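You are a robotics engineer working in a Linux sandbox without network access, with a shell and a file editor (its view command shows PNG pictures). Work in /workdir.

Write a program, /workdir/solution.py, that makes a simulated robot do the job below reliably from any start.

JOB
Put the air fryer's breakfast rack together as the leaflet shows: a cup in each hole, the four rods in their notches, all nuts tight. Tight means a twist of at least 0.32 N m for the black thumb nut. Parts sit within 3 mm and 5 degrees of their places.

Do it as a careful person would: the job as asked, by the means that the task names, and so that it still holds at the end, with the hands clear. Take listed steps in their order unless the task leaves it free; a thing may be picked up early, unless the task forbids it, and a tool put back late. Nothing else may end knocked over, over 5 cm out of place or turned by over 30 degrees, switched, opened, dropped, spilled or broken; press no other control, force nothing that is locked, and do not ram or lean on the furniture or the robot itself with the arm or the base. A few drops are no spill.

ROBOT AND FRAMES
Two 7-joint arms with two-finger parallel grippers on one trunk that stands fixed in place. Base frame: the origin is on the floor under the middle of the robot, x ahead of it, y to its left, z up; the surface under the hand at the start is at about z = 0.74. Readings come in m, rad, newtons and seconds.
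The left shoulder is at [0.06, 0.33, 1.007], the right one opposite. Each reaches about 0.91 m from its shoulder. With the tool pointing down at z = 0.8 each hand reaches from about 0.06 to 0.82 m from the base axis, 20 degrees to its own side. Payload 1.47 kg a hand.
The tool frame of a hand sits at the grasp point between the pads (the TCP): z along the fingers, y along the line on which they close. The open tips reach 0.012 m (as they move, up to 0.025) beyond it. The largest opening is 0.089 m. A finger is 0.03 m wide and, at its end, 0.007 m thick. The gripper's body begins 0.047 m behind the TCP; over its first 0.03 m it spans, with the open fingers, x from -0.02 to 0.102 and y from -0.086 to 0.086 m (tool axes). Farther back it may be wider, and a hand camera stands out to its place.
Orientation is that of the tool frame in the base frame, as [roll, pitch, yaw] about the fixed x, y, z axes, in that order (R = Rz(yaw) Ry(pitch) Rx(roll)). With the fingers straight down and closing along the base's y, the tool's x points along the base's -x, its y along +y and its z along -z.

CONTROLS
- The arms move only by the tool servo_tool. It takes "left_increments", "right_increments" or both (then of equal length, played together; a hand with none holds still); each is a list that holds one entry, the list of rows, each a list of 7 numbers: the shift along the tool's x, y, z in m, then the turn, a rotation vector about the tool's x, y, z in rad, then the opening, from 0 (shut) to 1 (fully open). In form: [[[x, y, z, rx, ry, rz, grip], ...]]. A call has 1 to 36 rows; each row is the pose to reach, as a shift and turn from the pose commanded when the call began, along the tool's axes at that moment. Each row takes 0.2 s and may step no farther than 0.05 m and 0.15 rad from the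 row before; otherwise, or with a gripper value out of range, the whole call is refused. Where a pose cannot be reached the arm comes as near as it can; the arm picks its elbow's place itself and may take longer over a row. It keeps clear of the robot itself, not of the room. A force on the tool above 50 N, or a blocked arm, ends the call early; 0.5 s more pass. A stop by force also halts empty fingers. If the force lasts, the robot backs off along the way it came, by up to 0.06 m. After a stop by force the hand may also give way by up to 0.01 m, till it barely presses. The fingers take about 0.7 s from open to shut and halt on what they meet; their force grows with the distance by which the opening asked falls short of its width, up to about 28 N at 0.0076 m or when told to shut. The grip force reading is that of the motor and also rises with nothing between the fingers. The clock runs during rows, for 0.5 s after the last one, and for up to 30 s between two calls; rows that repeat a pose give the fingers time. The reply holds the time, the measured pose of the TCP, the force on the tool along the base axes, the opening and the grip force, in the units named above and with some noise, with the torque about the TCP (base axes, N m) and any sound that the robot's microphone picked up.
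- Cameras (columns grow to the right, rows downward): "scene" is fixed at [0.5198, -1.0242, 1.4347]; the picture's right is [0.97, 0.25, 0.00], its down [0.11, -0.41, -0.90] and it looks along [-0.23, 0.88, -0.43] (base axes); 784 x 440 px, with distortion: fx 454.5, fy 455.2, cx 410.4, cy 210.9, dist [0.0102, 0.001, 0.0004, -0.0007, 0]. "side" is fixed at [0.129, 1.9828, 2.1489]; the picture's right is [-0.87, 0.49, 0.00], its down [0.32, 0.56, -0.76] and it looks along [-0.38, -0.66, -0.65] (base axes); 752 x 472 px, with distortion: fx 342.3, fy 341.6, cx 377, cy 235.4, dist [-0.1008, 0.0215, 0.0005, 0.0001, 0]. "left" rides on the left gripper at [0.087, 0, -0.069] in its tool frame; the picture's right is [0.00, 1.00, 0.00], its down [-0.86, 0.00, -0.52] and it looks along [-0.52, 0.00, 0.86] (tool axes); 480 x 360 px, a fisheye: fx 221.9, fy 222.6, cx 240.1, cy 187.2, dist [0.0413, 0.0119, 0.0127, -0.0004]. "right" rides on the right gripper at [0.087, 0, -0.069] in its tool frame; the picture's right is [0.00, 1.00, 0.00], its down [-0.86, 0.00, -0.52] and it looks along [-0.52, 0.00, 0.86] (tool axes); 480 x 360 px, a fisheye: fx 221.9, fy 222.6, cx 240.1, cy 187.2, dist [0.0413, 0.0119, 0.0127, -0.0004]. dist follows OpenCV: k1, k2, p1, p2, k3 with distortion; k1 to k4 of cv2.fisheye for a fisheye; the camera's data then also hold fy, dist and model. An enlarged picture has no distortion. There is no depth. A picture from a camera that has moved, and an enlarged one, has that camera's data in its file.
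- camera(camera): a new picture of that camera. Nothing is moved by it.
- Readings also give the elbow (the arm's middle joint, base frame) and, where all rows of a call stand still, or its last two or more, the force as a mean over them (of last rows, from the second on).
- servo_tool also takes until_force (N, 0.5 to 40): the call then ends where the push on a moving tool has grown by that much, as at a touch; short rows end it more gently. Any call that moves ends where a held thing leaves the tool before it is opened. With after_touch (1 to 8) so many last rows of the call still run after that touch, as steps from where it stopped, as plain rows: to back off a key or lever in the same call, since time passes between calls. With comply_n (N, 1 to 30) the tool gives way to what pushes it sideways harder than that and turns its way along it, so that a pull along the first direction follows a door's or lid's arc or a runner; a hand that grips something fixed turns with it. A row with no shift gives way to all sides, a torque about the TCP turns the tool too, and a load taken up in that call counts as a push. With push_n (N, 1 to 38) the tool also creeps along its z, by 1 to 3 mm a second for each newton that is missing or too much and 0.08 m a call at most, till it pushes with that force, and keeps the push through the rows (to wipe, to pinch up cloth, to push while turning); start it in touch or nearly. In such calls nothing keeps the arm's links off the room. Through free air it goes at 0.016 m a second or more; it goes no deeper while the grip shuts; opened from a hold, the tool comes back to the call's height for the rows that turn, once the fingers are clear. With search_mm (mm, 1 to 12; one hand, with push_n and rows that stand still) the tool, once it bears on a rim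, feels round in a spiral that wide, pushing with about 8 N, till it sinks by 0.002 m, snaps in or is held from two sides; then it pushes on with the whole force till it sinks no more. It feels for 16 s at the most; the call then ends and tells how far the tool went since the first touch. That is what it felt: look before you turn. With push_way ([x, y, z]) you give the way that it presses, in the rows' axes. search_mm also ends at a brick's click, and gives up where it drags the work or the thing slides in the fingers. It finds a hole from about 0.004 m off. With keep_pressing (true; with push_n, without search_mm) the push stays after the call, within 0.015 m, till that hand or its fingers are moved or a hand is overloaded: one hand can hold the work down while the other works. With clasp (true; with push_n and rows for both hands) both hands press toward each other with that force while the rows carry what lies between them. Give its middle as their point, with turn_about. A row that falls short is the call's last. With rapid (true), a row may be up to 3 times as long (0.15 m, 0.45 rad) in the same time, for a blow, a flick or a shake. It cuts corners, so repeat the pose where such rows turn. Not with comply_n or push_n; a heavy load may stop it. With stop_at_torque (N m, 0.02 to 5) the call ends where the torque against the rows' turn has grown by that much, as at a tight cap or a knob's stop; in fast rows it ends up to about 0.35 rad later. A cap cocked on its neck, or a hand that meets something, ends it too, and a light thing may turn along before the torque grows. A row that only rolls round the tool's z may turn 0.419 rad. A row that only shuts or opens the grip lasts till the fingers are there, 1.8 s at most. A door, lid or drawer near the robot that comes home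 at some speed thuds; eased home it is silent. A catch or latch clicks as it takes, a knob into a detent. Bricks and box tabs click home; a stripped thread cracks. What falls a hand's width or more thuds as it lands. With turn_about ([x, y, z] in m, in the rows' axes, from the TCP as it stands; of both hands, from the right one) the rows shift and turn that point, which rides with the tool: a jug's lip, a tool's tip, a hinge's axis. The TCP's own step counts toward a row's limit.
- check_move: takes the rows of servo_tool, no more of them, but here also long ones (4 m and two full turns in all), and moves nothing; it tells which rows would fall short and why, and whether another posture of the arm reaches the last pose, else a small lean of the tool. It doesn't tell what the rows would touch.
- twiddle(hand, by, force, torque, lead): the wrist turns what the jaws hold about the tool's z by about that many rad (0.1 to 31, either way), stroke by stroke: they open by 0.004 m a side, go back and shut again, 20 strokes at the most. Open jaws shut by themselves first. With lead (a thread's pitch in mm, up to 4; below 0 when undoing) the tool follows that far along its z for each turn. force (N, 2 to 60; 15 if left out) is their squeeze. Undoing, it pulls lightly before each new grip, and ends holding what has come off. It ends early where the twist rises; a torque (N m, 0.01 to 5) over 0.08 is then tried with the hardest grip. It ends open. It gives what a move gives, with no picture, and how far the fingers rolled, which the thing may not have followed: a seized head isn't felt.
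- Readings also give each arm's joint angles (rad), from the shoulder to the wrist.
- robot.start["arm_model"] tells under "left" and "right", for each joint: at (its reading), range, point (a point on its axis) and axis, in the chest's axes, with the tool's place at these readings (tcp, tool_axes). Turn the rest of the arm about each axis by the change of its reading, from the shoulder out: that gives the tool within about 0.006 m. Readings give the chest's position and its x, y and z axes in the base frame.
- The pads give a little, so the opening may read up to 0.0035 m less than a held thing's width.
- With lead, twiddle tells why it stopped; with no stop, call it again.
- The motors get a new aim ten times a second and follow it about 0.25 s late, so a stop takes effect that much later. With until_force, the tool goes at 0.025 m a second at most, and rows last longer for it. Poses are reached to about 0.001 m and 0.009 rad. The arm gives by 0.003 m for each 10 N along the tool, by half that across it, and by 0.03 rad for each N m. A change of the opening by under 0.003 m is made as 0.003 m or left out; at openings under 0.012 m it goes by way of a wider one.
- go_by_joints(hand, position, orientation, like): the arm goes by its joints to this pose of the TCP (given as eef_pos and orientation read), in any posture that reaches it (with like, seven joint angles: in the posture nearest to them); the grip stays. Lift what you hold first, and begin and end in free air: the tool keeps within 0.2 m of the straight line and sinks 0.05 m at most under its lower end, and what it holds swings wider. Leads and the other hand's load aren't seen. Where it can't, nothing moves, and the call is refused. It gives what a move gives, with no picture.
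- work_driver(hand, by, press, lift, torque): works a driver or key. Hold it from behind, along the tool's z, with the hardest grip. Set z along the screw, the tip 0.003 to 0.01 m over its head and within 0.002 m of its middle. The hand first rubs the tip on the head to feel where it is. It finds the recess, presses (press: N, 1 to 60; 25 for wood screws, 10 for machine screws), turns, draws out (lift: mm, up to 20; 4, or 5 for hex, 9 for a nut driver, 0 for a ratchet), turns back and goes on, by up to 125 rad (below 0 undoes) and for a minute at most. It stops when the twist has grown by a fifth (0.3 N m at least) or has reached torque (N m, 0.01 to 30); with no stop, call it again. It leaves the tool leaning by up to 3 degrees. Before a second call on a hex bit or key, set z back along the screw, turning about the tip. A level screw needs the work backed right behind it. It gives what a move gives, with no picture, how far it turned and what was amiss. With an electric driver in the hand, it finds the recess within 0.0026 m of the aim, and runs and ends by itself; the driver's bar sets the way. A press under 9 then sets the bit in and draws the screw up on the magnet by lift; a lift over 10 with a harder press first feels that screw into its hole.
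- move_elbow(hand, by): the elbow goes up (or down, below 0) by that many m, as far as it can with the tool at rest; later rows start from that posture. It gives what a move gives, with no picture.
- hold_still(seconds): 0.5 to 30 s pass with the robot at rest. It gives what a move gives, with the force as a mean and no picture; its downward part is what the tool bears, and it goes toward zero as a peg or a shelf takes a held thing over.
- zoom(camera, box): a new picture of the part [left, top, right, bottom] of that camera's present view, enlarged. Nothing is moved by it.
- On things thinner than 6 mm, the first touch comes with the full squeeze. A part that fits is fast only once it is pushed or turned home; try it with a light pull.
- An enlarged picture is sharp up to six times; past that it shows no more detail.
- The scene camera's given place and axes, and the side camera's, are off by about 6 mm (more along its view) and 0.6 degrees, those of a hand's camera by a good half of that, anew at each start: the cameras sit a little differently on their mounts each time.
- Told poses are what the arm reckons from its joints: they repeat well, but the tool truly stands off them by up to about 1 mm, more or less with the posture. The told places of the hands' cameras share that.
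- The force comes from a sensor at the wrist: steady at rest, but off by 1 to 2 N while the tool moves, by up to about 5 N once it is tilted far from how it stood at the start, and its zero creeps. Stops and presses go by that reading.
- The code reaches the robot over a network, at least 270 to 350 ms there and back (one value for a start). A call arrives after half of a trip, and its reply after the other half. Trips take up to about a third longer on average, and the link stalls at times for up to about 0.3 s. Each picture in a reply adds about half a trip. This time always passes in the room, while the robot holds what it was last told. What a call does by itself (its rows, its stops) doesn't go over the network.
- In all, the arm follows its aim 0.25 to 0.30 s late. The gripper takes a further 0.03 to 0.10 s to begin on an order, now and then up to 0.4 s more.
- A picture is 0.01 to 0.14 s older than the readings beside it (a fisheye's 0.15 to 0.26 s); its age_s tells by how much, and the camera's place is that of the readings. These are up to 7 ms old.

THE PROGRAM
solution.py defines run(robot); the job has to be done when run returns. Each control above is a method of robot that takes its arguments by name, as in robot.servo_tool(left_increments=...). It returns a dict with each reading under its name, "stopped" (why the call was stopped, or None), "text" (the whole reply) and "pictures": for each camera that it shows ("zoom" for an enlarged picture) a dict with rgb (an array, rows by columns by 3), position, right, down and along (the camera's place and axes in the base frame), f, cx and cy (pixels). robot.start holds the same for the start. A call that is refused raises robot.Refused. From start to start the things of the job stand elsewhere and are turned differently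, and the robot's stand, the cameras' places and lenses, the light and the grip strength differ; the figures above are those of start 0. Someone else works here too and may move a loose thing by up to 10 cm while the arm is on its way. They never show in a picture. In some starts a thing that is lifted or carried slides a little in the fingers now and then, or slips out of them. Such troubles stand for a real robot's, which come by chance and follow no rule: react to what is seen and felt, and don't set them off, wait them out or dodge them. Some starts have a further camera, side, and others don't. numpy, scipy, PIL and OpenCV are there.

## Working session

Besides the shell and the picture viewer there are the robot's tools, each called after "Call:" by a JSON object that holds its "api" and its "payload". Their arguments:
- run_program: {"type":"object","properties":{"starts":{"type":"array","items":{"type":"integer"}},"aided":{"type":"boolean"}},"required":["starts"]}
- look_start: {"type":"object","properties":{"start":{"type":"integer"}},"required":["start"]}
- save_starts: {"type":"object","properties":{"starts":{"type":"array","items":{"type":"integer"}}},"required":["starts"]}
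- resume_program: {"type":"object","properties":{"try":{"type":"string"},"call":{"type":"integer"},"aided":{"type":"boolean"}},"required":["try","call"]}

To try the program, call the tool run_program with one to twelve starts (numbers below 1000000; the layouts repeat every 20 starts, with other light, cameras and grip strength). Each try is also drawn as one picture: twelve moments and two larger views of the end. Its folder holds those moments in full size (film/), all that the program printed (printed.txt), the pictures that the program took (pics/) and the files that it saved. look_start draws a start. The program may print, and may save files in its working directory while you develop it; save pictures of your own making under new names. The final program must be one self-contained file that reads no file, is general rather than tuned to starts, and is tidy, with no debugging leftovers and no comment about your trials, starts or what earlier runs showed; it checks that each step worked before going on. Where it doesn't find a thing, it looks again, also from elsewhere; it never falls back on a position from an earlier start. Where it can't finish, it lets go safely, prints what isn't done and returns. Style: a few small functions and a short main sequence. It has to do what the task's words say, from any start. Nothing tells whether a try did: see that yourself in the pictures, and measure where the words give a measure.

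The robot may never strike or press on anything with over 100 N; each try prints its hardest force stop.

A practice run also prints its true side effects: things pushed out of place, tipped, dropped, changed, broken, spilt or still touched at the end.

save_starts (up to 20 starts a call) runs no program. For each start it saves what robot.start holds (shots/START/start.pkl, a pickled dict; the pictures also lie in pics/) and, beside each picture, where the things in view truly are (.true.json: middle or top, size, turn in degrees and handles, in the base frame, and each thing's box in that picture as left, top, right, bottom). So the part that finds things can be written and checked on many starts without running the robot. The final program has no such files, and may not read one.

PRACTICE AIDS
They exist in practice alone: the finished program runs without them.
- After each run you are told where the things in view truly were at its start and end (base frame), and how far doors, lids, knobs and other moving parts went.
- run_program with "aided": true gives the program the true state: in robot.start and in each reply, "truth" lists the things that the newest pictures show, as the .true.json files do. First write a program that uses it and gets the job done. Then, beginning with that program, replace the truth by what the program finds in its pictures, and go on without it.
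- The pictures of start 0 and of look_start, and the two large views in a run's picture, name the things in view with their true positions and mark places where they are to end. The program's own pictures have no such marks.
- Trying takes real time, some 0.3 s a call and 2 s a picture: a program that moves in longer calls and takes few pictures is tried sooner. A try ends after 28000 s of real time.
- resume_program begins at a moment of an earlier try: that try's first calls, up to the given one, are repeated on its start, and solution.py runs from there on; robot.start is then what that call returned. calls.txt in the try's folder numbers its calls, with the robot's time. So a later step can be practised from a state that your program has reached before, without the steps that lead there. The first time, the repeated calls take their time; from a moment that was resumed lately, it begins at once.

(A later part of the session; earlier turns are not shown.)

Call:
{"api": "run_program", "payload": {"starts": [0,1,2,3,4,5,6,7,10,12,17,19]}}

```text
start 0: the program ran to its end; ended at 105 s after 57 calls; force stops 0; side effects: none; picture: runs/015_start0/film.png
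truly, at the start (base frame, m): rack base middle [0.475, 0.138, 0.79], turned 177.0 degrees; cup plate middle [0.55, 0.415, 0.766], turned -90.0 degrees; egg cup middle [0.433, 0.519, 0.759], turned -143.0 degrees; egg cup middle [0.425, 0.415, 0.759], turned -90.0 degrees; egg cup middle [0.425, 0.339, 0.759], turned -90.0 degrees; egg cup middle [0.351, 0.491, 0.759], turned -90.0 degrees; egg cup middle [0.351, 0.415, 0.759], turned -90.0 degrees; egg cup middle [0.351, 0.339, 0.759], turned -90.0 degrees; side frame middle [0.613, -0.11, 0.775], turned -90.0 degrees; keeper bar middle [0.531, -0.11, 0.756], turned -90.0 degrees; side frame middle [0.573, -0.11, 0.775], turned -90.0 degrees; keeper bar middle [0.493, -0.11, 0.756], turned -90.0 degrees; sausage rod middle [0.452, -0.155, 0.758], turned 0.0 degrees; sausage rod middle [0.414, -0.155, 0.758], turned 0.0 degrees; sausage rod middle [0.376, -0.155, 0.758], turned 0.0 degrees; sausage rod middle [0.338, -0.155, 0.758], turned 0.0 degrees
truly, at the end (base frame, m): rack base middle [0.475, 0.138, 0.79], turned 177.0 degrees; cup plate middle [0.55, 0.415, 0.766], turned -90.0 degrees; egg cup middle [0.433, 0.519, 0.759], turned -143.0 degrees; egg cup middle [0.425, 0.415, 0.759], turned -90.0 degrees; egg cup middle [0.425, 0.339, 0.759], turned -90.0 degrees; egg cup middle [0.351, 0.491, 0.759], turned -90.0 degrees; egg cup middle [0.351, 0.415, 0.759], turned -90.0 degrees; egg cup middle [0.351, 0.339, 0.759], turned -90.0 degrees; side frame middle [0.613, -0.11, 0.775], turned -90.0 degrees; keeper bar middle [0.531, -0.11, 0.756], turned -90.0 degrees; side frame middle [0.573, -0.11, 0.775], turned -90.0 degrees; keeper bar middle [0.493, -0.11, 0.756], turned -90.0 degrees; sausage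 rod middle [0.452, -0.155, 0.758], turned 0.0 degrees; sausage rod middle [0.414, -0.155, 0.758], turned 0.0 degrees; sausage rod middle [0.376, -0.155, 0.758], turned 0.0 degrees; sausage rod middle [0.338, -0.155, 0.758], turned 0.0 degrees
[3 4s f3] tray [ 0.47 -0.16  0.75] -0.1716 [(0.71, 0.95), (0.46, 0.71), (0.45, 0.49)]
[8 17s f6] tray [0.47 0.42 0.76] -0.046 [(0.73, 0.99), (0.56, 0.67), (0.41, 0.51)]
[23 45s f21] calibrated left [-1.69  1.14 10.9   3.43  7.5   4.82] rms 0.1154 [np.float64(0.8725961538461539), np.float64(0.8365384615384616), np.float64(0.7932692307692307), np.float64(0.8317307692307693)]
[40 80s f33] calibrated right [-0.49 -1.35 -0.55  3.78  0.28 -4.89] rms 0.1979 [np.float64(0.8004807692307693), np.float64(0.7818627450980392), np.float64(0.7620192307692307), np.float64(0.7860576923076923)]
real 63

start 1: the program ran to its end; ended at 104 s after 57 calls; force stops 0; side effects: none; picture: runs/015_start1/film.png
truly, at the start (base frame, m): rack base middle [0.551, 0.073, 0.79], turned 106.0 degrees; cup plate middle [0.615, 0.369, 0.766], turned -90.0 degrees; egg cup middle [0.49, 0.445, 0.759], turned -90.0 degrees; egg cup middle [0.49, 0.369, 0.759], turned -90.0 degrees; egg cup middle [0.49, 0.293, 0.759], turned -90.0 degrees; egg cup middle [0.416, 0.445, 0.759], turned -90.0 degrees; egg cup middle [0.416, 0.369, 0.759], turned -90.0 degrees; egg cup middle [0.416, 0.293, 0.759], turned -90.0 degrees; side frame middle [0.663, -0.16, 0.775], turned -90.0 degrees; keeper bar middle [0.581, -0.16, 0.756], turned -90.0 degrees; side frame middle [0.623, -0.16, 0.775], turned -90.0 degrees; keeper bar middle [0.543, -0.16, 0.756], turned -90.0 degrees; sausage rod middle [0.503, -0.205, 0.758], turned 0.0 degrees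; sausage rod middle [0.465, -0.205, 0.758], turned 0.0 degrees; sausage rod middle [0.427, -0.205, 0.758], turned 0.0 degrees; sausage rod middle [0.389, -0.205, 0.758], turned 0.0 degrees
truly, at the end (base frame, m): rack base middle [0.551, 0.073, 0.79], turned 106.0 degrees; cup plate middle [0.615, 0.369, 0.766], turned -90.0 degrees; egg cup middle [0.49, 0.445, 0.759], turned -90.0 degrees; egg cup middle [0.49, 0.369, 0.759], turned -90.0 degrees; egg cup middle [0.49, 0.293, 0.759], turned -90.0 degrees; egg cup middle [0.416, 0.445, 0.759], turned -90.0 degrees; egg cup middle [0.416, 0.369, 0.759], turned -90.0 degrees; egg cup middle [0.416, 0.293, 0.759], turned -90.0 degrees; side frame middle [0.663, -0.16, 0.775], turned -90.0 degrees; keeper bar middle [0.581, -0.16, 0.756], turned -90.0 degrees; side frame middle [0.623, -0.16, 0.775], turned -90.0 degrees; keeper bar middle [0.543, -0.16, 0.756], turned -90.0 degrees; sausage rod middle [0.503, -0.205, 0.758], turned 0.0 degrees; sausage rod middle [0.465, -0.205, 0.758], turned 0.0 degrees; sausage rod middle [0.427, -0.205, 0.758], turned 0.0 degrees; sausage rod middle [0.389, -0.205, 0.758], turned 0.0 degrees
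[3 4s f3] tray [ 0.52 -0.2   0.75] 0.0643 [(0.64, 0.84), (0.43, 0.66), (0.42, 0.55)]
[8 17s f6] tray [0.55 0.37 0.74] -0.0913 [(0.72, 0.98), (0.41, 0.7), (0.4, 0.44)]
[23 44s f21] calibrated left [-4.41  0.46  2.28  1.99  2.53 -2.34] rms 0.1181 [np.float64(0.7836538461538461), np.float64(0.8173076923076923), np.float64(0.8052884615384616), np.float64(0.7331730769230769)]
[40 80s f33] calibrated right [-0.03  2.56 -0.92 -1.   -2.7  -0.36] rms 0.2098 [np.float64(0.8328912466843501), np.float64(0.8677884615384616), np.float64(0.7692307692307693), np.float64(0.8365384615384616)]
real 71

start 2: the program ran to its end; ended at 99 s after 57 calls; force stops 0; side effects: none; picture: runs/015_start2/film.png
truly, at the start (base frame, m): rack base middle [0.394, 0.074, 0.79], turned 74.0 degrees; cup plate middle [0.501, 0.36, 0.766], turned -90.0 degrees; egg cup middle [0.376, 0.436, 0.759], turned -90.0 degrees; egg cup middle [0.376, 0.36, 0.759], turned -90.0 degrees; egg cup middle [0.376, 0.284, 0.759], turned -90.0 degrees; egg cup middle [0.302, 0.436, 0.759], turned -90.0 degrees; egg cup middle [0.302, 0.36, 0.759], turned -90.0 degrees; egg cup middle [0.302, 0.284, 0.759], turned -90.0 degrees; side frame middle [0.563, -0.16, 0.775], turned -90.0 degrees; keeper bar middle [0.481, -0.16, 0.756], turned -90.0 degrees; side frame middle [0.523, -0.16, 0.775], turned -90.0 degrees; keeper bar middle [0.443, -0.16, 0.756], turned -90.0 degrees; sausage rod middle [0.403, -0.205, 0.758], turned 0.0 degrees; sausage rod middle [0.365, -0.205, 0.758], turned 0.0 degrees; sausage rod middle [0.327, -0.205, 0.758], turned 0.0 degrees; sausage rod middle [0.289, -0.205, 0.758], turned 0.0 degrees
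truly, at the end (base frame, m): rack base middle [0.394, 0.074, 0.79], turned 74.0 degrees; cup plate middle [0.501, 0.36, 0.766], turned -90.0 degrees; egg cup middle [0.376, 0.436, 0.759], turned -90.0 degrees; egg cup middle [0.376, 0.36, 0.759], turned -90.0 degrees; egg cup middle [0.376, 0.284, 0.759], turned -90.0 degrees; egg cup middle [0.302, 0.436, 0.759], turned -90.0 degrees; egg cup middle [0.302, 0.36, 0.759], turned -90.0 degrees; egg cup middle [0.302, 0.284, 0.759], turned -90.0 degrees; side frame middle [0.563, -0.16, 0.775], turned -90.0 degrees; keeper bar middle [0.481, -0.16, 0.756], turned -90.0 degrees; side frame middle [0.523, -0.16, 0.775], turned -90.0 degrees; keeper bar middle [0.443, -0.16, 0.756], turned -90.0 degrees; sausage rod middle [0.403, -0.205, 0.758], turned 0.0 degrees; sausage rod middle [0.365, -0.205, 0.758], turned 0.0 degrees; sausage rod middle [0.327, -0.205, 0.758], turned 0.0 degrees; sausage rod middle [0.289, -0.205, 0.758], turned 0.0 degrees
[3 4s f3] tray [ 0.42 -0.2   0.74] -0.0233 [(0.5, 0.98), (0.39, 0.45), (0.38, 0.35)]
[8 16s f6] tray [0.42 0.36 0.74] -0.2784 [(0.59, 0.87), (0.37, 0.23), (0.37, 0.35)]
[23 44s f21] calibrated left [ 1.15  1.24  3.33  4.98  0.34 -4.73] rms 0.1567 [np.float64(0.7980769230769231), np.float64(0.8222811671087533), np.float64(0.8389423076923077), np.float64(0.7620192307692307)]
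[40 77s f33] calibrated right [-1.74  2.75 -5.48 -7.48  3.47  1.02] rms 0.1173 [np.float64(0.7451923076923077), np.float64(0.8269230769230769), np.float64(0.7764423076923077), np.float64(0.7956730769230769)]
real 70

start 3: the program ran to its end; ended at 96 s after 57 calls; force stops 0; side effects: none; picture: runs/015_start3/film.png
truly, at the start (base frame, m): rack base middle [0.41, 0.17, 0.79], turned -177.0 degrees; cup plate middle [0.5, 0.465, 0.766], turned -90.0 degrees; egg cup middle [0.37, 0.549, 0.759], turned 61.0 degrees; egg cup middle [0.375, 0.465, 0.759], turned -90.0 degrees; egg cup middle [0.375, 0.389, 0.759], turned -90.0 degrees; egg cup middle [0.301, 0.541, 0.759], turned -90.0 degrees; egg cup middle [0.301, 0.465, 0.759], turned -90.0 degrees; egg cup middle [0.301, 0.389, 0.759], turned -90.0 degrees; side frame middle [0.563, -0.06, 0.775], turned -90.0 degrees; keeper bar middle [0.481, -0.06, 0.756], turned -90.0 degrees; side frame middle [0.523, -0.06, 0.775], turned -90.0 degrees; keeper bar middle [0.443, -0.06, 0.756], turned -90.0 degrees; sausage rod middle [0.402, -0.105, 0.758], turned 0.0 degrees; sausage rod middle [0.364, -0.105, 0.758], turned 0.0 degrees; sausage rod middle [0.326, -0.105, 0.758], turned 0.0 degrees; sausage rod middle [0.288, -0.105, 0.758], turned 0.0 degrees
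truly, at the end (base frame, m): rack base middle [0.41, 0.17, 0.79], turned -177.0 degrees; cup plate middle [0.5, 0.465, 0.766], turned -90.0 degrees; egg cup middle [0.37, 0.549, 0.759], turned 61.0 degrees; egg cup middle [0.375, 0.465, 0.759], turned -90.0 degrees; egg cup middle [0.375, 0.389, 0.759], turned -90.0 degrees; egg cup middle [0.301, 0.541, 0.759], turned -90.0 degrees; egg cup middle [0.301, 0.465, 0.759], turned -90.0 degrees; egg cup middle [0.301, 0.389, 0.759], turned -90.0 degrees; side frame middle [0.563, -0.06, 0.775], turned -90.0 degrees; keeper bar middle [0.481, -0.06, 0.756], turned -90.0 degrees; side frame middle [0.523, -0.06, 0.775], turned -90.0 degrees; keeper bar middle [0.443, -0.06, 0.756], turned -90.0 degrees; sausage rod middle [0.402, -0.105, 0.758], turned 0.0 degrees; sausage rod middle [0.364, -0.105, 0.758], turned 0.0 degrees; sausage rod middle [0.326, -0.105, 0.758], turned 0.0 degrees; sausage rod middle [0.288, -0.105, 0.758], turned 0.0 degrees
[3 4s f3] tray [ 0.42 -0.1   0.75] -0.4663 [(0.41, 0.54), (0.39, 0.99), (0.39, 0.35)]
[8 14s f6] tray [0.42 0.46 0.75] 0.2105 [(0.45, 0.95), (0.43, 0.91), (0.39, 0.43)]
[23 41s f21] calibrated left [-0.12 -1.61 -2.25  5.76  1.85  8.8 ] rms 0.1283 [np.float64(0.7908653846153846), np.float64(0.7764423076923077), np.float64(0.7596153846153846), np.float64(0.8125)]
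[40 73s f33] calibrated right [ 5.17  2.08  3.58 -1.77  5.84 -3.9 ] rms 0.1575 [np.float64(0.78125), np.float64(0.7644230769230769), np.float64(0.7860576923076923), np.float64(0.7572115384615384)]
real 63

start 4: the program ran to its end; ended at 96 s after 57 calls; force stops 0; side effects: none; picture: runs/015_start4/film.png
truly, at the start (base frame, m): rack base middle [0.443, 0.088, 0.79], turned -154.0 degrees; cup plate middle [0.5, 0.365, 0.766], turned -90.0 degrees; egg cup middle [0.375, 0.441, 0.759], turned -90.0 degrees; egg cup middle [0.375, 0.365, 0.759], turned -90.0 degrees; egg cup middle [0.375, 0.289, 0.759], turned -90.0 degrees; egg cup middle [0.301, 0.441, 0.759], turned -90.0 degrees; egg cup middle [0.301, 0.365, 0.759], turned -90.0 degrees; egg cup middle [0.301, 0.289, 0.759], turned -90.0 degrees; side frame middle [0.563, -0.16, 0.775], turned -90.0 degrees; keeper bar middle [0.481, -0.16, 0.756], turned -90.0 degrees; side frame middle [0.523, -0.16, 0.775], turned -90.0 degrees; keeper bar middle [0.443, -0.16, 0.756], turned -90.0 degrees; sausage rod middle [0.402, -0.205, 0.758], turned 0.0 degrees; sausage rod middle [0.364, -0.205, 0.758], turned 0.0 degrees; sausage rod middle [0.326, -0.205, 0.758], turned 0.0 degrees; sausage rod middle [0.288, -0.205, 0.758], turned 0.0 degrees
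truly, at the end (base frame, m): rack base middle [0.443, 0.088, 0.79], turned -154.0 degrees; cup plate middle [0.5, 0.365, 0.766], turned -90.0 degrees; egg cup middle [0.375, 0.441, 0.759], turned -90.0 degrees; egg cup middle [0.375, 0.365, 0.759], turned -90.0 degrees; egg cup middle [0.375, 0.289, 0.759], turned -90.0 degrees; egg cup middle [0.301, 0.441, 0.759], turned -90.0 degrees; egg cup middle [0.301, 0.365, 0.759], turned -90.0 degrees; egg cup middle [0.301, 0.289, 0.759], turned -90.0 degrees; side frame middle [0.563, -0.16, 0.775], turned -90.0 degrees; keeper bar middle [0.481, -0.16, 0.756], turned -90.0 degrees; side frame middle [0.523, -0.16, 0.775], turned -90.0 degrees; keeper bar middle [0.443, -0.16, 0.756], turned -90.0 degrees; sausage rod middle [0.402, -0.205, 0.758], turned 0.0 degrees; sausage rod middle [0.364, -0.205, 0.758], turned 0.0 degrees; sausage rod middle [0.326, -0.205, 0.758], turned 0.0 degrees; sausage rod middle [0.288, -0.205, 0.758], turned 0.0 degrees
[3 4s f3] tray [ 0.42 -0.21  0.75] 0.0089 [(0.67, 0.99), (0.43, 0.79), (0.39, 0.29)]
[8 15s f6] tray [0.43 0.36 0.75] -0.1934 [(0.59, 0.94), (0.36, 0.25), (0.36, 0.34)]
[23 40s f21] calibrated left [-3.32  0.21 -1.58  7.87  1.91  1.7 ] rms 0.1531 [np.float64(0.781578947368421), np.float64(0.7620192307692307), np.float64(0.8125), np.float64(0.8076923076923077)]
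[40 73s f33] calibrated right [-0.94 -2.07 -4.82  4.03  1.66  0.08] rms 0.132 [np.float64(0.8100961538461539), np.float64(0.8341346153846154), np.float64(0.7980769230769231), np.float64(0.7932692307692307)]
real 70

start 5: the program ran to its end; ended at 106 s after 57 calls; force stops 0; side effects: none; picture: runs/015_start5/film.png
truly, at the start (base frame, m): rack base middle [0.396, 0.132, 0.79], turned -55.0 degrees; cup plate middle [0.5, 0.415, 0.766], turned -90.0 degrees; egg cup middle [0.388, 0.502, 0.759], turned -91.0 degrees; egg cup middle [0.375, 0.415, 0.759], turned -90.0 degrees; egg cup middle [0.375, 0.339, 0.759], turned -90.0 degrees; egg cup middle [0.301, 0.491, 0.759], turned -90.0 degrees; egg cup middle [0.301, 0.415, 0.759], turned -90.0 degrees; egg cup middle [0.301, 0.339, 0.759], turned -90.0 degrees; side frame middle [0.563, -0.11, 0.775], turned -90.0 degrees; keeper bar middle [0.481, -0.11, 0.756], turned -90.0 degrees; side frame middle [0.523, -0.11, 0.775], turned -90.0 degrees; keeper bar middle [0.443, -0.11, 0.756], turned -90.0 degrees; sausage rod middle [0.403, -0.155, 0.758], turned 0.0 degrees; sausage rod middle [0.365, -0.155, 0.758], turned 0.0 degrees; sausage rod middle [0.327, -0.155, 0.758], turned 0.0 degrees; sausage rod middle [0.289, -0.155, 0.758], turned 0.0 degrees
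truly, at the end (base frame, m): rack base middle [0.396, 0.132, 0.79], turned -55.0 degrees; cup plate middle [0.5, 0.415, 0.766], turned -90.0 degrees; egg cup middle [0.388, 0.502, 0.759], turned -91.0 degrees; egg cup middle [0.375, 0.415, 0.759], turned -90.0 degrees; egg cup middle [0.375, 0.339, 0.759], turned -90.0 degrees; egg cup middle [0.301, 0.491, 0.759], turned -90.0 degrees; egg cup middle [0.301, 0.415, 0.759], turned -90.0 degrees; egg cup middle [0.301, 0.339, 0.759], turned -90.0 degrees; side frame middle [0.563, -0.11, 0.775], turned -90.0 degrees; keeper bar middle [0.481, -0.11, 0.756], turned -90.0 degrees; side frame middle [0.523, -0.11, 0.775], turned -90.0 degrees; keeper bar middle [0.443, -0.11, 0.756], turned -90.0 degrees; sausage rod middle [0.403, -0.155, 0.758], turned 0.0 degrees; sausage rod middle [0.365, -0.155, 0.758], turned 0.0 degrees; sausage rod middle [0.327, -0.155, 0.758], turned 0.0 degrees; sausage rod middle [0.289, -0.155, 0.758], turned 0.0 degrees
[3 4s f3] tray [ 0.42 -0.15  0.75] 0.0492 [(0.65, 0.99), (0.43, 0.73), (0.42, 0.57)]
[8 17s f6] tray [0.43 0.41 0.75] -0.4399 [(0.71, 0.98), (0.45, 0.53), (0.41, 0.64)]
[23 45s f21] calibrated left [-0.75 -2.01 -1.28  2.09  2.04 -4.49] rms 0.1621 [np.float64(0.8100961538461539), np.float64(0.8100961538461539), np.float64(0.8293269230769231), np.float64(0.7716346153846154)]
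[40 83s f33] calibrated right [ 4.26  2.4   3.78  0.4  -4.33 -0.52] rms 0.1283 [np.float64(0.8074074074074075), np.float64(0.8269230769230769), np.float64(0.7379807692307693), np.float64(0.8341346153846154)]
real 64

start 6: the program ran to its end; ended at 100 s after 57 calls; force stops 0; side effects: none; picture: runs/015_start6/film.png
truly, at the start (base frame, m): rack base middle [0.546, 0.166, 0.79], turned -101.0 degrees; cup plate middle [0.55, 0.465, 0.766], turned -90.0 degrees; egg cup middle [0.425, 0.541, 0.759], turned -90.0 degrees; egg cup middle [0.425, 0.465, 0.759], turned -90.0 degrees; egg cup middle [0.425, 0.389, 0.759], turned -90.0 degrees; egg cup middle [0.351, 0.541, 0.759], turned -90.0 degrees; egg cup middle [0.351, 0.465, 0.759], turned -90.0 degrees; egg cup middle [0.351, 0.389, 0.759], turned -90.0 degrees; side frame middle [0.613, -0.06, 0.775], turned -90.0 degrees; keeper bar middle [0.531, -0.06, 0.756], turned -90.0 degrees; side frame middle [0.573, -0.06, 0.775], turned -90.0 degrees; keeper bar middle [0.493, -0.06, 0.756], turned -90.0 degrees; sausage rod middle [0.452, -0.105, 0.758], turned 0.0 degrees; sausage rod middle [0.414, -0.105, 0.758], turned 0.0 degrees; sausage rod middle [0.376, -0.105, 0.758], turned 0.0 degrees; sausage rod middle [0.338, -0.105, 0.758], turned 0.0 degrees
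truly, at the end (base frame, m): rack base middle [0.546, 0.166, 0.79], turned -101.0 degrees; cup plate middle [0.55, 0.465, 0.766], turned -90.0 degrees; egg cup middle [0.425, 0.541, 0.759], turned -90.0 degrees; egg cup middle [0.425, 0.465, 0.759], turned -90.0 degrees; egg cup middle [0.425, 0.389, 0.759], turned -90.0 degrees; egg cup middle [0.351, 0.541, 0.759], turned -90.0 degrees; egg cup middle [0.351, 0.465, 0.759], turned -90.0 degrees; egg cup middle [0.351, 0.389, 0.759], turned -90.0 degrees; side frame middle [0.613, -0.06, 0.775], turned -90.0 degrees; keeper bar middle [0.531, -0.06, 0.756], turned -90.0 degrees; side frame middle [0.573, -0.06, 0.775], turned -90.0 degrees; keeper bar middle [0.493, -0.06, 0.756], turned -90.0 degrees; sausage rod middle [0.452, -0.105, 0.758], turned 0.0 degrees; sausage rod middle [0.414, -0.105, 0.758], turned 0.0 degrees; sausage rod middle [0.376, -0.105, 0.758], turned 0.0 degrees; sausage rod middle [0.338, -0.105, 0.758], turned 0.0 degrees
[3 4s f3] tray [ 0.47 -0.1   0.75] -0.104 [(0.47, 0.91), (0.45, 0.46), (0.41, 0.71)]
[8 15s f6] tray [0.48 0.47 0.75] 0.0315 [(0.45, 0.62), (0.42, 0.99), (0.32, 0.35)]
[23 42s f21] calibrated left [ 0.99  1.38  4.55  9.88 -1.06 -3.21] rms 0.2117 [np.float64(0.8461538461538461), np.float64(0.7836538461538461), np.float64(0.8605769230769231), np.float64(0.7740384615384616)]
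[40 78s f33] calibrated right [ 2.82  1.6   3.26 -1.15 -5.73 -3.59] rms 0.2187 [np.float64(0.7548076923076923), np.float64(0.8341346153846154), np.float64(0.7403846153846154), np.float64(0.8341346153846154)]
real 71

start 7: the program ran to its end; ended at 101 s after 57 calls; force stops 0; side effects: none; picture: runs/015_start7/film.png
truly, at the start (base frame, m): rack base middle [0.507, 0.011, 0.79], turned 18.0 degrees; cup plate middle [0.547, 0.31, 0.766], turned -93.0 degrees; egg cup middle [0.426, 0.392, 0.759], turned -93.0 degrees; egg cup middle [0.422, 0.316, 0.759], turned -93.0 degrees; egg cup middle [0.418, 0.241, 0.759], turned -93.0 degrees; egg cup middle [0.352, 0.396, 0.759], turned -93.0 degrees; egg cup middle [0.348, 0.32, 0.759], turned -93.0 degrees; egg cup middle [0.344, 0.244, 0.759], turned -93.0 degrees; side frame middle [0.613, -0.21, 0.775], turned -90.0 degrees; keeper bar middle [0.531, -0.21, 0.756], turned -90.0 degrees; side frame middle [0.573, -0.21, 0.775], turned -90.0 degrees; keeper bar middle [0.493, -0.21, 0.756], turned -90.0 degrees; sausage rod middle [0.453, -0.255, 0.758], turned 0.0 degrees; sausage rod middle [0.415, -0.255, 0.758], turned 0.0 degrees; sausage rod middle [0.377, -0.255, 0.758], turned 0.0 degrees; sausage rod middle [0.339, -0.255, 0.758], turned 0.0 degrees
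truly, at the end (base frame, m): rack base middle [0.507, 0.011, 0.79], turned 18.0 degrees; cup plate middle [0.547, 0.31, 0.766], turned -93.0 degrees; egg cup middle [0.426, 0.392, 0.759], turned -93.0 degrees; egg cup middle [0.422, 0.316, 0.759], turned -93.0 degrees; egg cup middle [0.418, 0.241, 0.759], turned -93.0 degrees; egg cup middle [0.352, 0.396, 0.759], turned -93.0 degrees; egg cup middle [0.348, 0.32, 0.759], turned -93.0 degrees; egg cup middle [0.344, 0.244, 0.759], turned -93.0 degrees; side frame middle [0.613, -0.21, 0.775], turned -90.0 degrees; keeper bar middle [0.531, -0.21, 0.756], turned -90.0 degrees; side frame middle [0.573, -0.21, 0.775], turned -90.0 degrees; keeper bar middle [0.493, -0.21, 0.756], turned -90.0 degrees; sausage rod middle [0.453, -0.255, 0.758], turned 0.0 degrees; sausage rod middle [0.415, -0.255, 0.758], turned 0.0 degrees; sausage rod middle [0.377, -0.255, 0.758], turned 0.0 degrees; sausage rod middle [0.339, -0.255, 0.758], turned 0.0 degrees
[3 4s f3] tray [ 0.48 -0.26  0.75] 0.0513 [(0.7, 0.96), (0.44, 0.79), (0.43, 0.65)]
[8 16s f6] tray [0.47 0.32 0.75] -2.9441 [(0.68, 0.95), (0.44, 0.49), (0.36, 0.44)]
[23 43s f21] calibrated left [-1.89 -0.05  0.58  2.41  0.32 -6.67] rms 0.1135 [np.float64(0.8413461538461539), np.float64(0.7572115384615384), np.float64(0.7620192307692307), np.float64(0.8365384615384616)]
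[40 76s f33] calibrated right [ 0.36 -2.39  1.19  4.66 -2.97 -0.09] rms 0.1129 [np.float64(0.7860576923076923), np.float64(0.8774038461538461), np.float64(0.8052884615384616), np.float64(0.78125)]
real 64

start 10: the program ran to its end; ended at 103 s after 57 calls; force stops 0; side effects: none; picture: runs/015_start10/film.png
truly, at the start (base frame, m): rack base middle [0.537, 0.069, 0.79], turned -11.0 degrees; cup plate middle [0.6, 0.365, 0.766], turned -90.0 degrees; egg cup middle [0.475, 0.441, 0.759], turned -90.0 degrees; egg cup middle [0.475, 0.365, 0.759], turned -90.0 degrees; egg cup middle [0.475, 0.289, 0.759], turned -90.0 degrees; egg cup middle [0.401, 0.441, 0.759], turned -90.0 degrees; egg cup middle [0.401, 0.365, 0.759], turned -90.0 degrees; egg cup middle [0.401, 0.289, 0.759], turned -90.0 degrees; side frame middle [0.666, -0.172, 0.775], turned -96.0 degrees; keeper bar middle [0.585, -0.163, 0.756], turned -96.0 degrees; side frame middle [0.627, -0.167, 0.775], turned -96.0 degrees; keeper bar middle [0.547, -0.159, 0.756], turned -96.0 degrees; sausage rod middle [0.502, -0.2, 0.758], turned -6.0 degrees; sausage rod middle [0.464, -0.196, 0.758], turned -6.0 degrees; sausage rod middle [0.427, -0.192, 0.758], turned -6.0 degrees; sausage rod middle [0.389, -0.188, 0.758], turned -6.0 degrees
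truly, at the end (base frame, m): rack base middle [0.537, 0.069, 0.79], turned -11.0 degrees; cup plate middle [0.6, 0.365, 0.766], turned -90.0 degrees; egg cup middle [0.475, 0.441, 0.759], turned -90.0 degrees; egg cup middle [0.475, 0.365, 0.759], turned -90.0 degrees; egg cup middle [0.475, 0.289, 0.759], turned -90.0 degrees; egg cup middle [0.401, 0.441, 0.759], turned -90.0 degrees; egg cup middle [0.401, 0.365, 0.759], turned -90.0 degrees; egg cup middle [0.401, 0.289, 0.759], turned -90.0 degrees; side frame middle [0.666, -0.172, 0.775], turned -96.0 degrees; keeper bar middle [0.585, -0.163, 0.756], turned -96.0 degrees; side frame middle [0.627, -0.167, 0.775], turned -96.0 degrees; keeper bar middle [0.547, -0.159, 0.756], turned -96.0 degrees; sausage rod middle [0.502, -0.2, 0.758], turned -6.0 degrees; sausage rod middle [0.464, -0.196, 0.758], turned -6.0 degrees; sausage rod middle [0.427, -0.192, 0.758], turned -6.0 degrees; sausage rod middle [0.389, -0.188, 0.758], turned -6.0 degrees
[3 4s f3] tray [ 0.52 -0.2   0.75] -6.1771 [(0.58, 0.84), (0.38, 0.43), (0.37, 0.51)]
[8 15s f6] tray [0.52 0.37 0.75] 0.211 [(0.68, 0.95), (0.4, 0.71), (0.38, 0.43)]
[23 43s f21] calibrated left [-0.06 -0.74 -2.04 -5.09  0.6   0.5 ] rms 0.1415 [np.float64(0.8557692307692307), np.float64(0.8317307692307693), np.float64(0.8509615384615384), np.float64(0.7692307692307693)]
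[40 80s f33] calibrated right [ 2.88 -0.49  3.44  1.82  3.75  0.37] rms 0.2063 [np.float64(0.8052884615384616), np.float64(0.8653846153846154), np.float64(0.8004807692307693), np.float64(0.7932692307692307)]
real 72

start 12: the program ran to its end; ended at 99 s after 57 calls; force stops 0; side effects: none; picture: runs/015_start12/film.png
truly, at the start (base frame, m): rack base middle [0.404, 0.012, 0.79], turned 150.0 degrees; cup plate middle [0.494, 0.319, 0.766], turned -89.0 degrees; egg cup middle [0.384, 0.39, 0.759], turned -89.0 degrees; egg cup middle [0.369, 0.316, 0.759], turned -89.0 degrees; egg cup middle [0.37, 0.24, 0.759], turned -89.0 degrees; egg cup middle [0.293, 0.391, 0.759], turned -89.0 degrees; egg cup middle [0.295, 0.315, 0.759], turned -89.0 degrees; egg cup middle [0.296, 0.239, 0.759], turned -89.0 degrees; side frame middle [0.563, -0.21, 0.775], turned -90.0 degrees; keeper bar middle [0.481, -0.21, 0.756], turned -90.0 degrees; side frame middle [0.523, -0.21, 0.775], turned -90.0 degrees; keeper bar middle [0.443, -0.21, 0.756], turned -90.0 degrees; sausage rod middle [0.403, -0.255, 0.758], turned 0.0 degrees; sausage rod middle [0.365, -0.255, 0.758], turned 0.0 degrees; sausage rod middle [0.327, -0.255, 0.758], turned 0.0 degrees; sausage rod middle [0.289, -0.255, 0.758], turned 0.0 degrees
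truly, at the end (base frame, m): rack base middle [0.404, 0.012, 0.79], turned 150.0 degrees; cup plate middle [0.494, 0.319, 0.766], turned -89.0 degrees; egg cup middle [0.384, 0.39, 0.759], turned -89.0 degrees; egg cup middle [0.369, 0.316, 0.759], turned -89.0 degrees; egg cup middle [0.37, 0.24, 0.759], turned -89.0 degrees; egg cup middle [0.293, 0.391, 0.759], turned -89.0 degrees; egg cup middle [0.295, 0.315, 0.759], turned -89.0 degrees; egg cup middle [0.296, 0.239, 0.759], turned -89.0 degrees; side frame middle [0.563, -0.21, 0.775], turned -90.0 degrees; keeper bar middle [0.481, -0.21, 0.756], turned -90.0 degrees; side frame middle [0.523, -0.21, 0.775], turned -90.0 degrees; keeper bar middle [0.443, -0.21, 0.756], turned -90.0 degrees; sausage rod middle [0.403, -0.255, 0.758], turned 0.0 degrees; sausage rod middle [0.365, -0.255, 0.758], turned 0.0 degrees; sausage rod middle [0.327, -0.255, 0.758], turned 0.0 degrees; sausage rod middle [0.289, -0.255, 0.758], turned 0.0 degrees
[3 4s f3] tray [ 0.42 -0.26  0.75] 0.3094 [(0.55, 0.94), (0.38, 0.78), (0.37, 0.37)]
[8 15s f6] tray [0.42 0.32 0.75] 1.0529 [(0.46, 0.8), (0.37, 0.29), (0.34, 0.55)]
[23 41s f21] calibrated left [ 0.01 -1.33  1.54  1.62  4.4  -0.34] rms 0.1794 [np.float64(0.8341346153846154), np.float64(0.7455470737913485), np.float64(0.7259615384615384), np.float64(0.7860576923076923)]
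[40 75s f33] calibrated right [ 0.83  0.37 -4.03  5.2  -1.63  0.55] rms 0.2891 [np.float64(0.8581730769230769), np.float64(0.8317307692307693), np.float64(0.8125), np.float64(0.8052884615384616)]
real 73

start 17: the program ran to its end; ended at 102 s after 57 calls; force stops 0; side effects: none; picture: runs/015_start17/film.png
truly, at the start (base frame, m): rack base middle [0.596, -0.022, 0.79], turned 8.0 degrees; cup plate middle [0.6, 0.265, 0.766], turned -90.0 degrees; egg cup middle [0.482, 0.374, 0.759], turned 30.0 degrees; egg cup middle [0.475, 0.265, 0.759], turned -90.0 degrees; egg cup middle [0.475, 0.189, 0.759], turned -90.0 degrees; egg cup middle [0.401, 0.341, 0.759], turned -90.0 degrees; egg cup middle [0.401, 0.265, 0.759], turned -90.0 degrees; egg cup middle [0.401, 0.189, 0.759], turned -90.0 degrees; side frame middle [0.663, -0.26, 0.775], turned -90.0 degrees; keeper bar middle [0.581, -0.26, 0.756], turned -90.0 degrees; side frame middle [0.623, -0.26, 0.775], turned -90.0 degrees; keeper bar middle [0.543, -0.26, 0.756], turned -90.0 degrees; sausage rod middle [0.503, -0.305, 0.758], turned 0.0 degrees; sausage rod middle [0.465, -0.305, 0.758], turned 0.0 degrees; sausage rod middle [0.427, -0.305, 0.758], turned 0.0 degrees; sausage rod middle [0.389, -0.305, 0.758], turned 0.0 degrees
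truly, at the end (base frame, m): rack base middle [0.596, -0.022, 0.79], turned 8.0 degrees; cup plate middle [0.6, 0.265, 0.766], turned -90.0 degrees; egg cup middle [0.482, 0.374, 0.759], turned 30.0 degrees; egg cup middle [0.475, 0.265, 0.759], turned -90.0 degrees; egg cup middle [0.475, 0.189, 0.759], turned -90.0 degrees; egg cup middle [0.401, 0.341, 0.759], turned -90.0 degrees; egg cup middle [0.401, 0.265, 0.759], turned -90.0 degrees; egg cup middle [0.401, 0.189, 0.759], turned -90.0 degrees; side frame middle [0.663, -0.26, 0.775], turned -90.0 degrees; keeper bar middle [0.581, -0.26, 0.756], turned -90.0 degrees; side frame middle [0.623, -0.26, 0.775], turned -90.0 degrees; keeper bar middle [0.543, -0.26, 0.756], turned -90.0 degrees; sausage rod middle [0.503, -0.305, 0.758], turned 0.0 degrees; sausage rod middle [0.465, -0.305, 0.758], turned 0.0 degrees; sausage rod middle [0.427, -0.305, 0.758], turned 0.0 degrees; sausage rod middle [0.389, -0.305, 0.758], turned 0.0 degrees
[3 7s f3] tray [ 0.53 -0.29  0.76] 0.2137 [(0.59, 0.87), (0.4, 0.81), (0.39, 0.73)]
[8 20s f6] tray [0.53 0.26 0.74] 0.4854 [(0.52, 0.99), (0.38, 0.73), (0.37, 0.45)]
[23 47s f21] calibrated left [ 0.08  0.35 -8.19  7.19 -2.99  5.5 ] rms 0.165 [np.float64(0.8557692307692307), np.float64(0.7932692307692307), np.float64(0.7884615384615384), np.float64(0.8149038461538461)]
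[40 77s f33] calibrated right [-1.53  0.63  5.92 -1.88 -0.51 -0.57] rms 0.1492 [np.float64(0.7548076923076923), np.float64(0.875), np.float64(0.78125), np.float64(0.7668269230769231)]
real 72

start 19: the program ran to its end; ended at 96 s after 57 calls; force stops 0; side effects: none; picture: runs/015_start19/film.png
truly, at the start (base frame, m): rack base middle [0.505, 0.107, 0.79], turned 21.0 degrees; cup plate middle [0.6, 0.365, 0.766], turned -90.0 degrees; egg cup middle [0.475, 0.441, 0.759], turned -90.0 degrees; egg cup middle [0.475, 0.365, 0.759], turned -90.0 degrees; egg cup middle [0.475, 0.289, 0.759], turned -90.0 degrees; egg cup middle [0.401, 0.441, 0.759], turned -90.0 degrees; egg cup middle [0.401, 0.365, 0.759], turned -90.0 degrees; egg cup middle [0.401, 0.289, 0.759], turned -90.0 degrees; side frame middle [0.665, -0.164, 0.775], turned -93.0 degrees; keeper bar middle [0.583, -0.16, 0.756], turned -93.0 degrees; side frame middle [0.625, -0.162, 0.775], turned -93.0 degrees; keeper bar middle [0.545, -0.158, 0.756], turned -93.0 degrees; sausage rod middle [0.502, -0.2, 0.758], turned -3.0 degrees; sausage rod middle [0.464, -0.198, 0.758], turned -3.0 degrees; sausage rod middle [0.426, -0.196, 0.758], turned -3.0 degrees; sausage rod middle [0.388, -0.194, 0.758], turned -3.0 degrees
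truly, at the end (base frame, m): rack base middle [0.505, 0.107, 0.79], turned 21.0 degrees; cup plate middle [0.6, 0.365, 0.766], turned -90.0 degrees; egg cup middle [0.475, 0.441, 0.759], turned -90.0 degrees; egg cup middle [0.475, 0.365, 0.759], turned -90.0 degrees; egg cup middle [0.475, 0.289, 0.759], turned -90.0 degrees; egg cup middle [0.401, 0.441, 0.759], turned -90.0 degrees; egg cup middle [0.401, 0.365, 0.759], turned -90.0 degrees; egg cup middle [0.401, 0.289, 0.759], turned -90.0 degrees; side frame middle [0.665, -0.164, 0.775], turned -93.0 degrees; keeper bar middle [0.583, -0.16, 0.756], turned -93.0 degrees; side frame middle [0.625, -0.162, 0.775], turned -93.0 degrees; keeper bar middle [0.545, -0.158, 0.756], turned -93.0 degrees; sausage rod middle [0.502, -0.2, 0.758], turned -3.0 degrees; sausage rod middle [0.464, -0.198, 0.758], turned -3.0 degrees; sausage rod middle [0.426, -0.196, 0.758], turned -3.0 degrees; sausage rod middle [0.388, -0.194, 0.758], turned -3.0 degrees
[0.089, 0.937]']
[5 9s f3] TEXT servo_tool ['head pan, tilt: [0.089, 0.937]']
[6 15s f3] TEXT go_by_joints ['head pan, tilt: [0.089, 0.937]']
[7 16s f3] TEXT servo_tool ['head pan, tilt: [0.089, 0.937]']
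[8 16s f6] tray [0.53 0.37 0.74] -0.2138 [(0.65, 0.97), (0.42, 0.69), (0.4, 0.29)]
[9 21s f6] TEXT go_by_joints ['head pan, tilt: [0.089, 0.937]']
[10 22s f6] TEXT servo_tool ['head pan, tilt: [0.089, 0.937]']
[12 25s f9] TEXT go_by_joints ['head pan, tilt: [0.089, 0.937]']
[13 27s f9] TEXT servo_tool ['head pan, tilt: [0.089, 0.937]']
[15 28s f9] TEXT go_by_joints ['head pan, tilt: [0.089, 0.937]']
[16 30s f9] TEXT servo_tool ['head pan, tilt: [0.089, 0.937]']
[18 33s f9] TEXT go_by_joints ['head pan, tilt: [0.089, 0.937]']
[19 34s f9] TEXT servo_tool ['head pan, tilt: [0.089, 0.937]']
[21 40s f9] TEXT go_by_joints ['head pan, tilt: [0.089, 0.937]']
[22 41s f9] TEXT servo_tool ['head pan, tilt: [0.089, 0.937]']
[23 41s f21] calibrated left [-0.44  4.72  4.01  0.53 -6.35 -1.55] rms 0.2052 [np.float64(0.8317307692307693), np.float64(0.7692307692307693), np.float64(0.7932692307692307), np.float64(0.7692307692307693)]
[24 50s f21] TEXT go_by_joints ['head pan, tilt: [0.089, 0.937]']
[25 51s f21] TEXT servo_tool ['head pan, tilt: [0.089, 0.937]']
[27 54s f21] TEXT go_by_joints ['head pan, tilt: [0.089, 0.937]']
[28 56s f21] TEXT servo_tool ['head pan, tilt: [0.089, 0.937]']
[29 58s f21] TEXT go_by_joints ['head pan, tilt: [0.089, 0.937]']
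[30 60s f21] TEXT servo_tool ['head pan, tilt: [0.089, 0.937]']
[32 61s f21] TEXT go_by_joints ['head pan, tilt: [0.089, 0.937]']
[33 62s f21] TEXT servo_tool ['head pan, tilt: [0.089, 0.937]']
[35 66s f21] TEXT go_by_joints ['head pan, tilt: [0.089, 0.937]']
[36 67s f21] TEXT servo_tool ['head pan, tilt: [0.089, 0.937]']
[38 73s f21] TEXT go_by_joints ['head pan, tilt: [0.089, 0.937]']
[39 74s f21] TEXT servo_tool ['head pan, tilt: [0.089, 0.937]']
[40 74s f33] calibrated right [ -0.56   0.08   0.66   5.97   5.12 -10.  ] rms 0.2037 [np.float64(0.8052884615384616), np.float64(0.78125), np.float64(0.7860576923076923), np.float64(0.75)]
[41 82s f33] TEXT go_by_joints ['head pan, tilt: [0.089, 0.937]']
[42 84s f33] TEXT servo_tool ['head pan, tilt: [0.089, 0.937]']
[50 88s f33] TEXT go_by_joints ['head pan, tilt: [0.089, 0.937]']
[51 90s f33] TEXT servo_tool ['head pan, tilt: [0.089, 0.937]']
[55 94s f33] TEXT go_by_joints ['head pan, tilt: [0.089, 0.937]']
[56 95s f33] TEXT servo_tool ['head pan, tilt: [0.089, 0.937]']
real 70
```

```bash
cd /workdir; for d in $(ls -d runs/* | tail -12); do echo $d; cut -c1-130 $d/printed.txt | sed 's/np.float64//g'; done
```

```text
runs/015_start0
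[3 4s f3] tray [ 0.47 -0.16  0.75] -0.1716 [(0.71, 0.95), (0.46, 0.71), (0.45, 0.49)]
[8 17s f6] tray [0.47 0.42 0.76] -0.046 [(0.73, 0.99), (0.56, 0.67), (0.41, 0.51)]
[23 45s f21] calibrated left [-1.69  1.14 10.9   3.43  7.5   4.82] rms 0.1154 [(0.8725961538461539), (0.836538
[40 80s f33] calibrated right [-0.49 -1.35 -0.55  3.78  0.28 -4.89] rms 0.1979 [(0.8004807692307693), (0.78186
real 63
runs/015_start1
[3 4s f3] tray [ 0.52 -0.2   0.75] 0.0643 [(0.64, 0.84), (0.43, 0.66), (0.42, 0.55)]
[8 17s f6] tray [0.55 0.37 0.74] -0.0913 [(0.72, 0.98), (0.41, 0.7), (0.4, 0.44)]
[23 44s f21] calibrated left [-4.41  0.46  2.28  1.99  2.53 -2.34] rms 0.1181 [(0.7836538461538461), (0.817307
[40 80s f33] calibrated right [-0.03  2.56 -0.92 -1.   -2.7  -0.36] rms 0.2098 [(0.8328912466843501), (0.86778
real 71
runs/015_start10
[3 4s f3] tray [ 0.52 -0.2   0.75] -6.1771 [(0.58, 0.84), (0.38, 0.43), (0.37, 0.51)]
[8 15s f6] tray [0.52 0.37 0.75] 0.211 [(0.68, 0.95), (0.4, 0.71), (0.38, 0.43)]
[23 43s f21] calibrated left [-0.06 -0.74 -2.04 -5.09  0.6   0.5 ] rms 0.1415 [(0.8557692307692307), (0.831730
[40 80s f33] calibrated right [ 2.88 -0.49  3.44  1.82  3.75  0.37] rms 0.2063 [(0.8052884615384616), (0.86538
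real 72
runs/015_start12
[3 4s f3] tray [ 0.42 -0.26  0.75] 0.3094 [(0.55, 0.94), (0.38, 0.78), (0.37, 0.37)]
[8 15s f6] tray [0.42 0.32 0.75] 1.0529 [(0.46, 0.8), (0.37, 0.29), (0.34, 0.55)]
[23 41s f21] calibrated left [ 0.01 -1.33  1.54  1.62  4.4  -0.34] rms 0.1794 [(0.8341346153846154), (0.745547
[40 75s f33] calibrated right [ 0.83  0.37 -4.03  5.2  -1.63  0.55] rms 0.2891 [(0.8581730769230769), (0.83173
real 73
runs/015_start17
[3 7s f3] tray [ 0.53 -0.29  0.76] 0.2137 [(0.59, 0.87), (0.4, 0.81), (0.39, 0.73)]
[8 20s f6] tray [0.53 0.26 0.74] 0.4854 [(0.52, 0.99), (0.38, 0.73), (0.37, 0.45)]
[23 47s f21] calibrated left [ 0.08  0.35 -8.19  7.19 -2.99  5.5 ] rms 0.165 [(0.8557692307692307), (0.7932692
[40 77s f33] calibrated right [-1.53  0.63  5.92 -1.88 -0.51 -0.57] rms 0.1492 [(0.7548076923076923), (0.875),
real 72
runs/015_start19
[1 2s f0] TEXT go_by_joints ['head pan, tilt: [0.089, 0.937]']
[2 4s f0] TEXT servo_tool ['head pan, tilt: [0.089, 0.937]']
[3 4s f3] tray [ 0.52 -0.2   0.75] -3.8125 [(0.62, 0.83), (0.44, 0.5), (0.44, 0.42)]
[4 7s f3] TEXT go_by_joints ['head pan, tilt: [0.089, 0.937]']
[5 9s f3] TEXT servo_tool ['head pan, tilt: [0.089, 0.937]']
[6 15s f3] TEXT go_by_joints ['head pan, tilt: [0.089, 0.937]']
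[7 16s f3] TEXT servo_tool ['head pan, tilt: [0.089, 0.937]']
[8 16s f6] tray [0.53 0.37 0.74] -0.2138 [(0.65, 0.97), (0.42, 0.69), (0.4, 0.29)]
[9 21s f6] TEXT go_by_joints ['head pan, tilt: [0.089, 0.937]']
[10 22s f6] TEXT servo_tool ['head pan, tilt: [0.089, 0.937]']
[12 25s f9] TEXT go_by_joints ['head pan, tilt: [0.089, 0.937]']
[13 27s f9] TEXT servo_tool ['head pan, tilt: [0.089, 0.937]']
[15 28s f9] TEXT go_by_joints ['head pan, tilt: [0.089, 0.937]']
[16 30s f9] TEXT servo_tool ['head pan, tilt: [0.089, 0.937]']
[18 33s f9] TEXT go_by_joints ['head pan, tilt: [0.089, 0.937]']
[19 34s f9] TEXT servo_tool ['head pan, tilt: [0.089, 0.937]']
[21 40s f9] TEXT go_by_joints ['head pan, tilt: [0.089, 0.937]']
[22 41s f9] TEXT servo_tool ['head pan, tilt: [0.089, 0.937]']
[23 41s f21] calibrated left [-0.44  4.72  4.01  0.53 -6.35 -1.55] rms 0.2052 [(0.8317307692307693), (0.769230
[24 50s f21] TEXT go_by_joints ['head pan, tilt: [0.089, 0.937]']
[25 51s f21] TEXT servo_tool ['head pan, tilt: [0.089, 0.937]']
[27 54s f21] TEXT go_by_joints ['head pan, tilt: [0.089, 0.937]']
[28 56s f21] TEXT servo_tool ['head pan, tilt: [0.089, 0.937]']
[29 58s f21] TEXT go_by_joints ['head pan, tilt: [0.089, 0.937]']
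[30 60s f21] TEXT servo_tool ['head pan, tilt: [0.089, 0.937]']
[32 61s f21] TEXT go_by_joints ['head pan, tilt: [0.089, 0.937]']
[33 62s f21] TEXT servo_tool ['head pan, tilt: [0.089, 0.937]']
[35 66s f21] TEXT go_by_joints ['head pan, tilt: [0.089, 0.937]']
[36 67s f21] TEXT servo_tool ['head pan, tilt: [0.089, 0.937]']
[38 73s f21] TEXT go_by_joints ['head pan, tilt: [0.089, 0.937]']
[39 74s f21] TEXT servo_tool ['head pan, tilt: [0.089, 0.937]']
[40 74s f33] calibrated right [ -0.56   0.08   0.66   5.97   5.12 -10.  ] rms 0.2037 [(0.8052884615384616), (0
[41 82s f33] TEXT go_by_joints ['head pan, tilt: [0.089, 0.937]']
[42 84s f33] TEXT servo_tool ['head pan, tilt: [0.089, 0.937]']
[50 88s f33] TEXT go_by_joints ['head pan, tilt: [0.089, 0.937]']
[51 90s f33] TEXT servo_tool ['head pan, tilt: [0.089, 0.937]']
[55 94s f33] TEXT go_by_joints ['head pan, tilt: [0.089, 0.937]']
[56 95s f33] TEXT servo_tool ['head pan, tilt: [0.089, 0.937]']
real 70
runs/015_start2
[3 4s f3] tray [ 0.42 -0.2   0.74] -0.0233 [(0.5, 0.98), (0.39, 0.45), (0.38, 0.35)]
[8 16s f6] tray [0.42 0.36 0.74] -0.2784 [(0.59, 0.87), (0.37, 0.23), (0.37, 0.35)]
[23 44s f21] calibrated left [ 1.15  1.24  3.33  4.98  0.34 -4.73] rms 0.1567 [(0.7980769230769231), (0.822281
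[40 77s f33] calibrated right [-1.74  2.75 -5.48 -7.48  3.47  1.02] rms 0.1173 [(0.7451923076923077), (0.82692
real 70
runs/015_start3
[3 4s f3] tray [ 0.42 -0.1   0.75] -0.4663 [(0.41, 0.54), (0.39, 0.99), (0.39, 0.35)]
[8 14s f6] tray [0.42 0.46 0.75] 0.2105 [(0.45, 0.95), (0.43, 0.91), (0.39, 0.43)]
[23 41s f21] calibrated left [-0.12 -1.61 -2.25  5.76  1.85  8.8 ] rms 0.1283 [(0.7908653846153846), (0.776442
[40 73s f33] calibrated right [ 5.17  2.08  3.58 -1.77  5.84 -3.9 ] rms 0.1575 [(0.78125), (0.7644230769230769
real 63
runs/015_start4
[3 4s f3] tray [ 0.42 -0.21  0.75] 0.0089 [(0.67, 0.99), (0.43, 0.79), (0.39, 0.29)]
[8 15s f6] tray [0.43 0.36 0.75] -0.1934 [(0.59, 0.94), (0.36, 0.25), (0.36, 0.34)]
[23 40s f21] calibrated left [-3.32  0.21 -1.58  7.87  1.91  1.7 ] rms 0.1531 [(0.781578947368421), (0.7620192
[40 73s f33] calibrated right [-0.94 -2.07 -4.82  4.03  1.66  0.08] rms 0.132 [(0.8100961538461539), (0.834134
real 70
runs/015_start5
[3 4s f3] tray [ 0.42 -0.15  0.75] 0.0492 [(0.65, 0.99), (0.43, 0.73), (0.42, 0.57)]
[8 17s f6] tray [0.43 0.41 0.75] -0.4399 [(0.71, 0.98), (0.45, 0.53), (0.41, 0.64)]
[23 45s f21] calibrated left [-0.75 -2.01 -1.28  2.09  2.04 -4.49] rms 0.1621 [(0.8100961538461539), (0.810096
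[40 83s f33] calibrated right [ 4.26  2.4   3.78  0.4  -4.33 -0.52] rms 0.1283 [(0.8074074074074075), (0.82692
real 64
runs/015_start6
[3 4s f3] tray [ 0.47 -0.1   0.75] -0.104 [(0.47, 0.91), (0.45, 0.46), (0.41, 0.71)]
[8 15s f6] tray [0.48 0.47 0.75] 0.0315 [(0.45, 0.62), (0.42, 0.99), (0.32, 0.35)]
[23 42s f21] calibrated left [ 0.99  1.38  4.55  9.88 -1.06 -3.21] rms 0.2117 [(0.8461538461538461), (0.783653
[40 78s f33] calibrated right [ 2.82  1.6   3.26 -1.15 -5.73 -3.59] rms 0.2187 [(0.7548076923076923), (0.83413
real 71
runs/015_start7
[3 4s f3] tray [ 0.48 -0.26  0.75] 0.0513 [(0.7, 0.96), (0.44, 0.79), (0.43, 0.65)]
[8 16s f6] tray [0.47 0.32 0.75] -2.9441 [(0.68, 0.95), (0.44, 0.49), (0.36, 0.44)]
[23 43s f21] calibrated left [-1.89 -0.05  0.58  2.41  0.32 -6.67] rms 0.1135 [(0.8413461538461539), (0.757211
[40 76s f33] calibrated right [ 0.36 -2.39  1.19  4.66 -2.97 -0.09] rms 0.1129 [(0.7860576923076923), (0.87740
real 64
```

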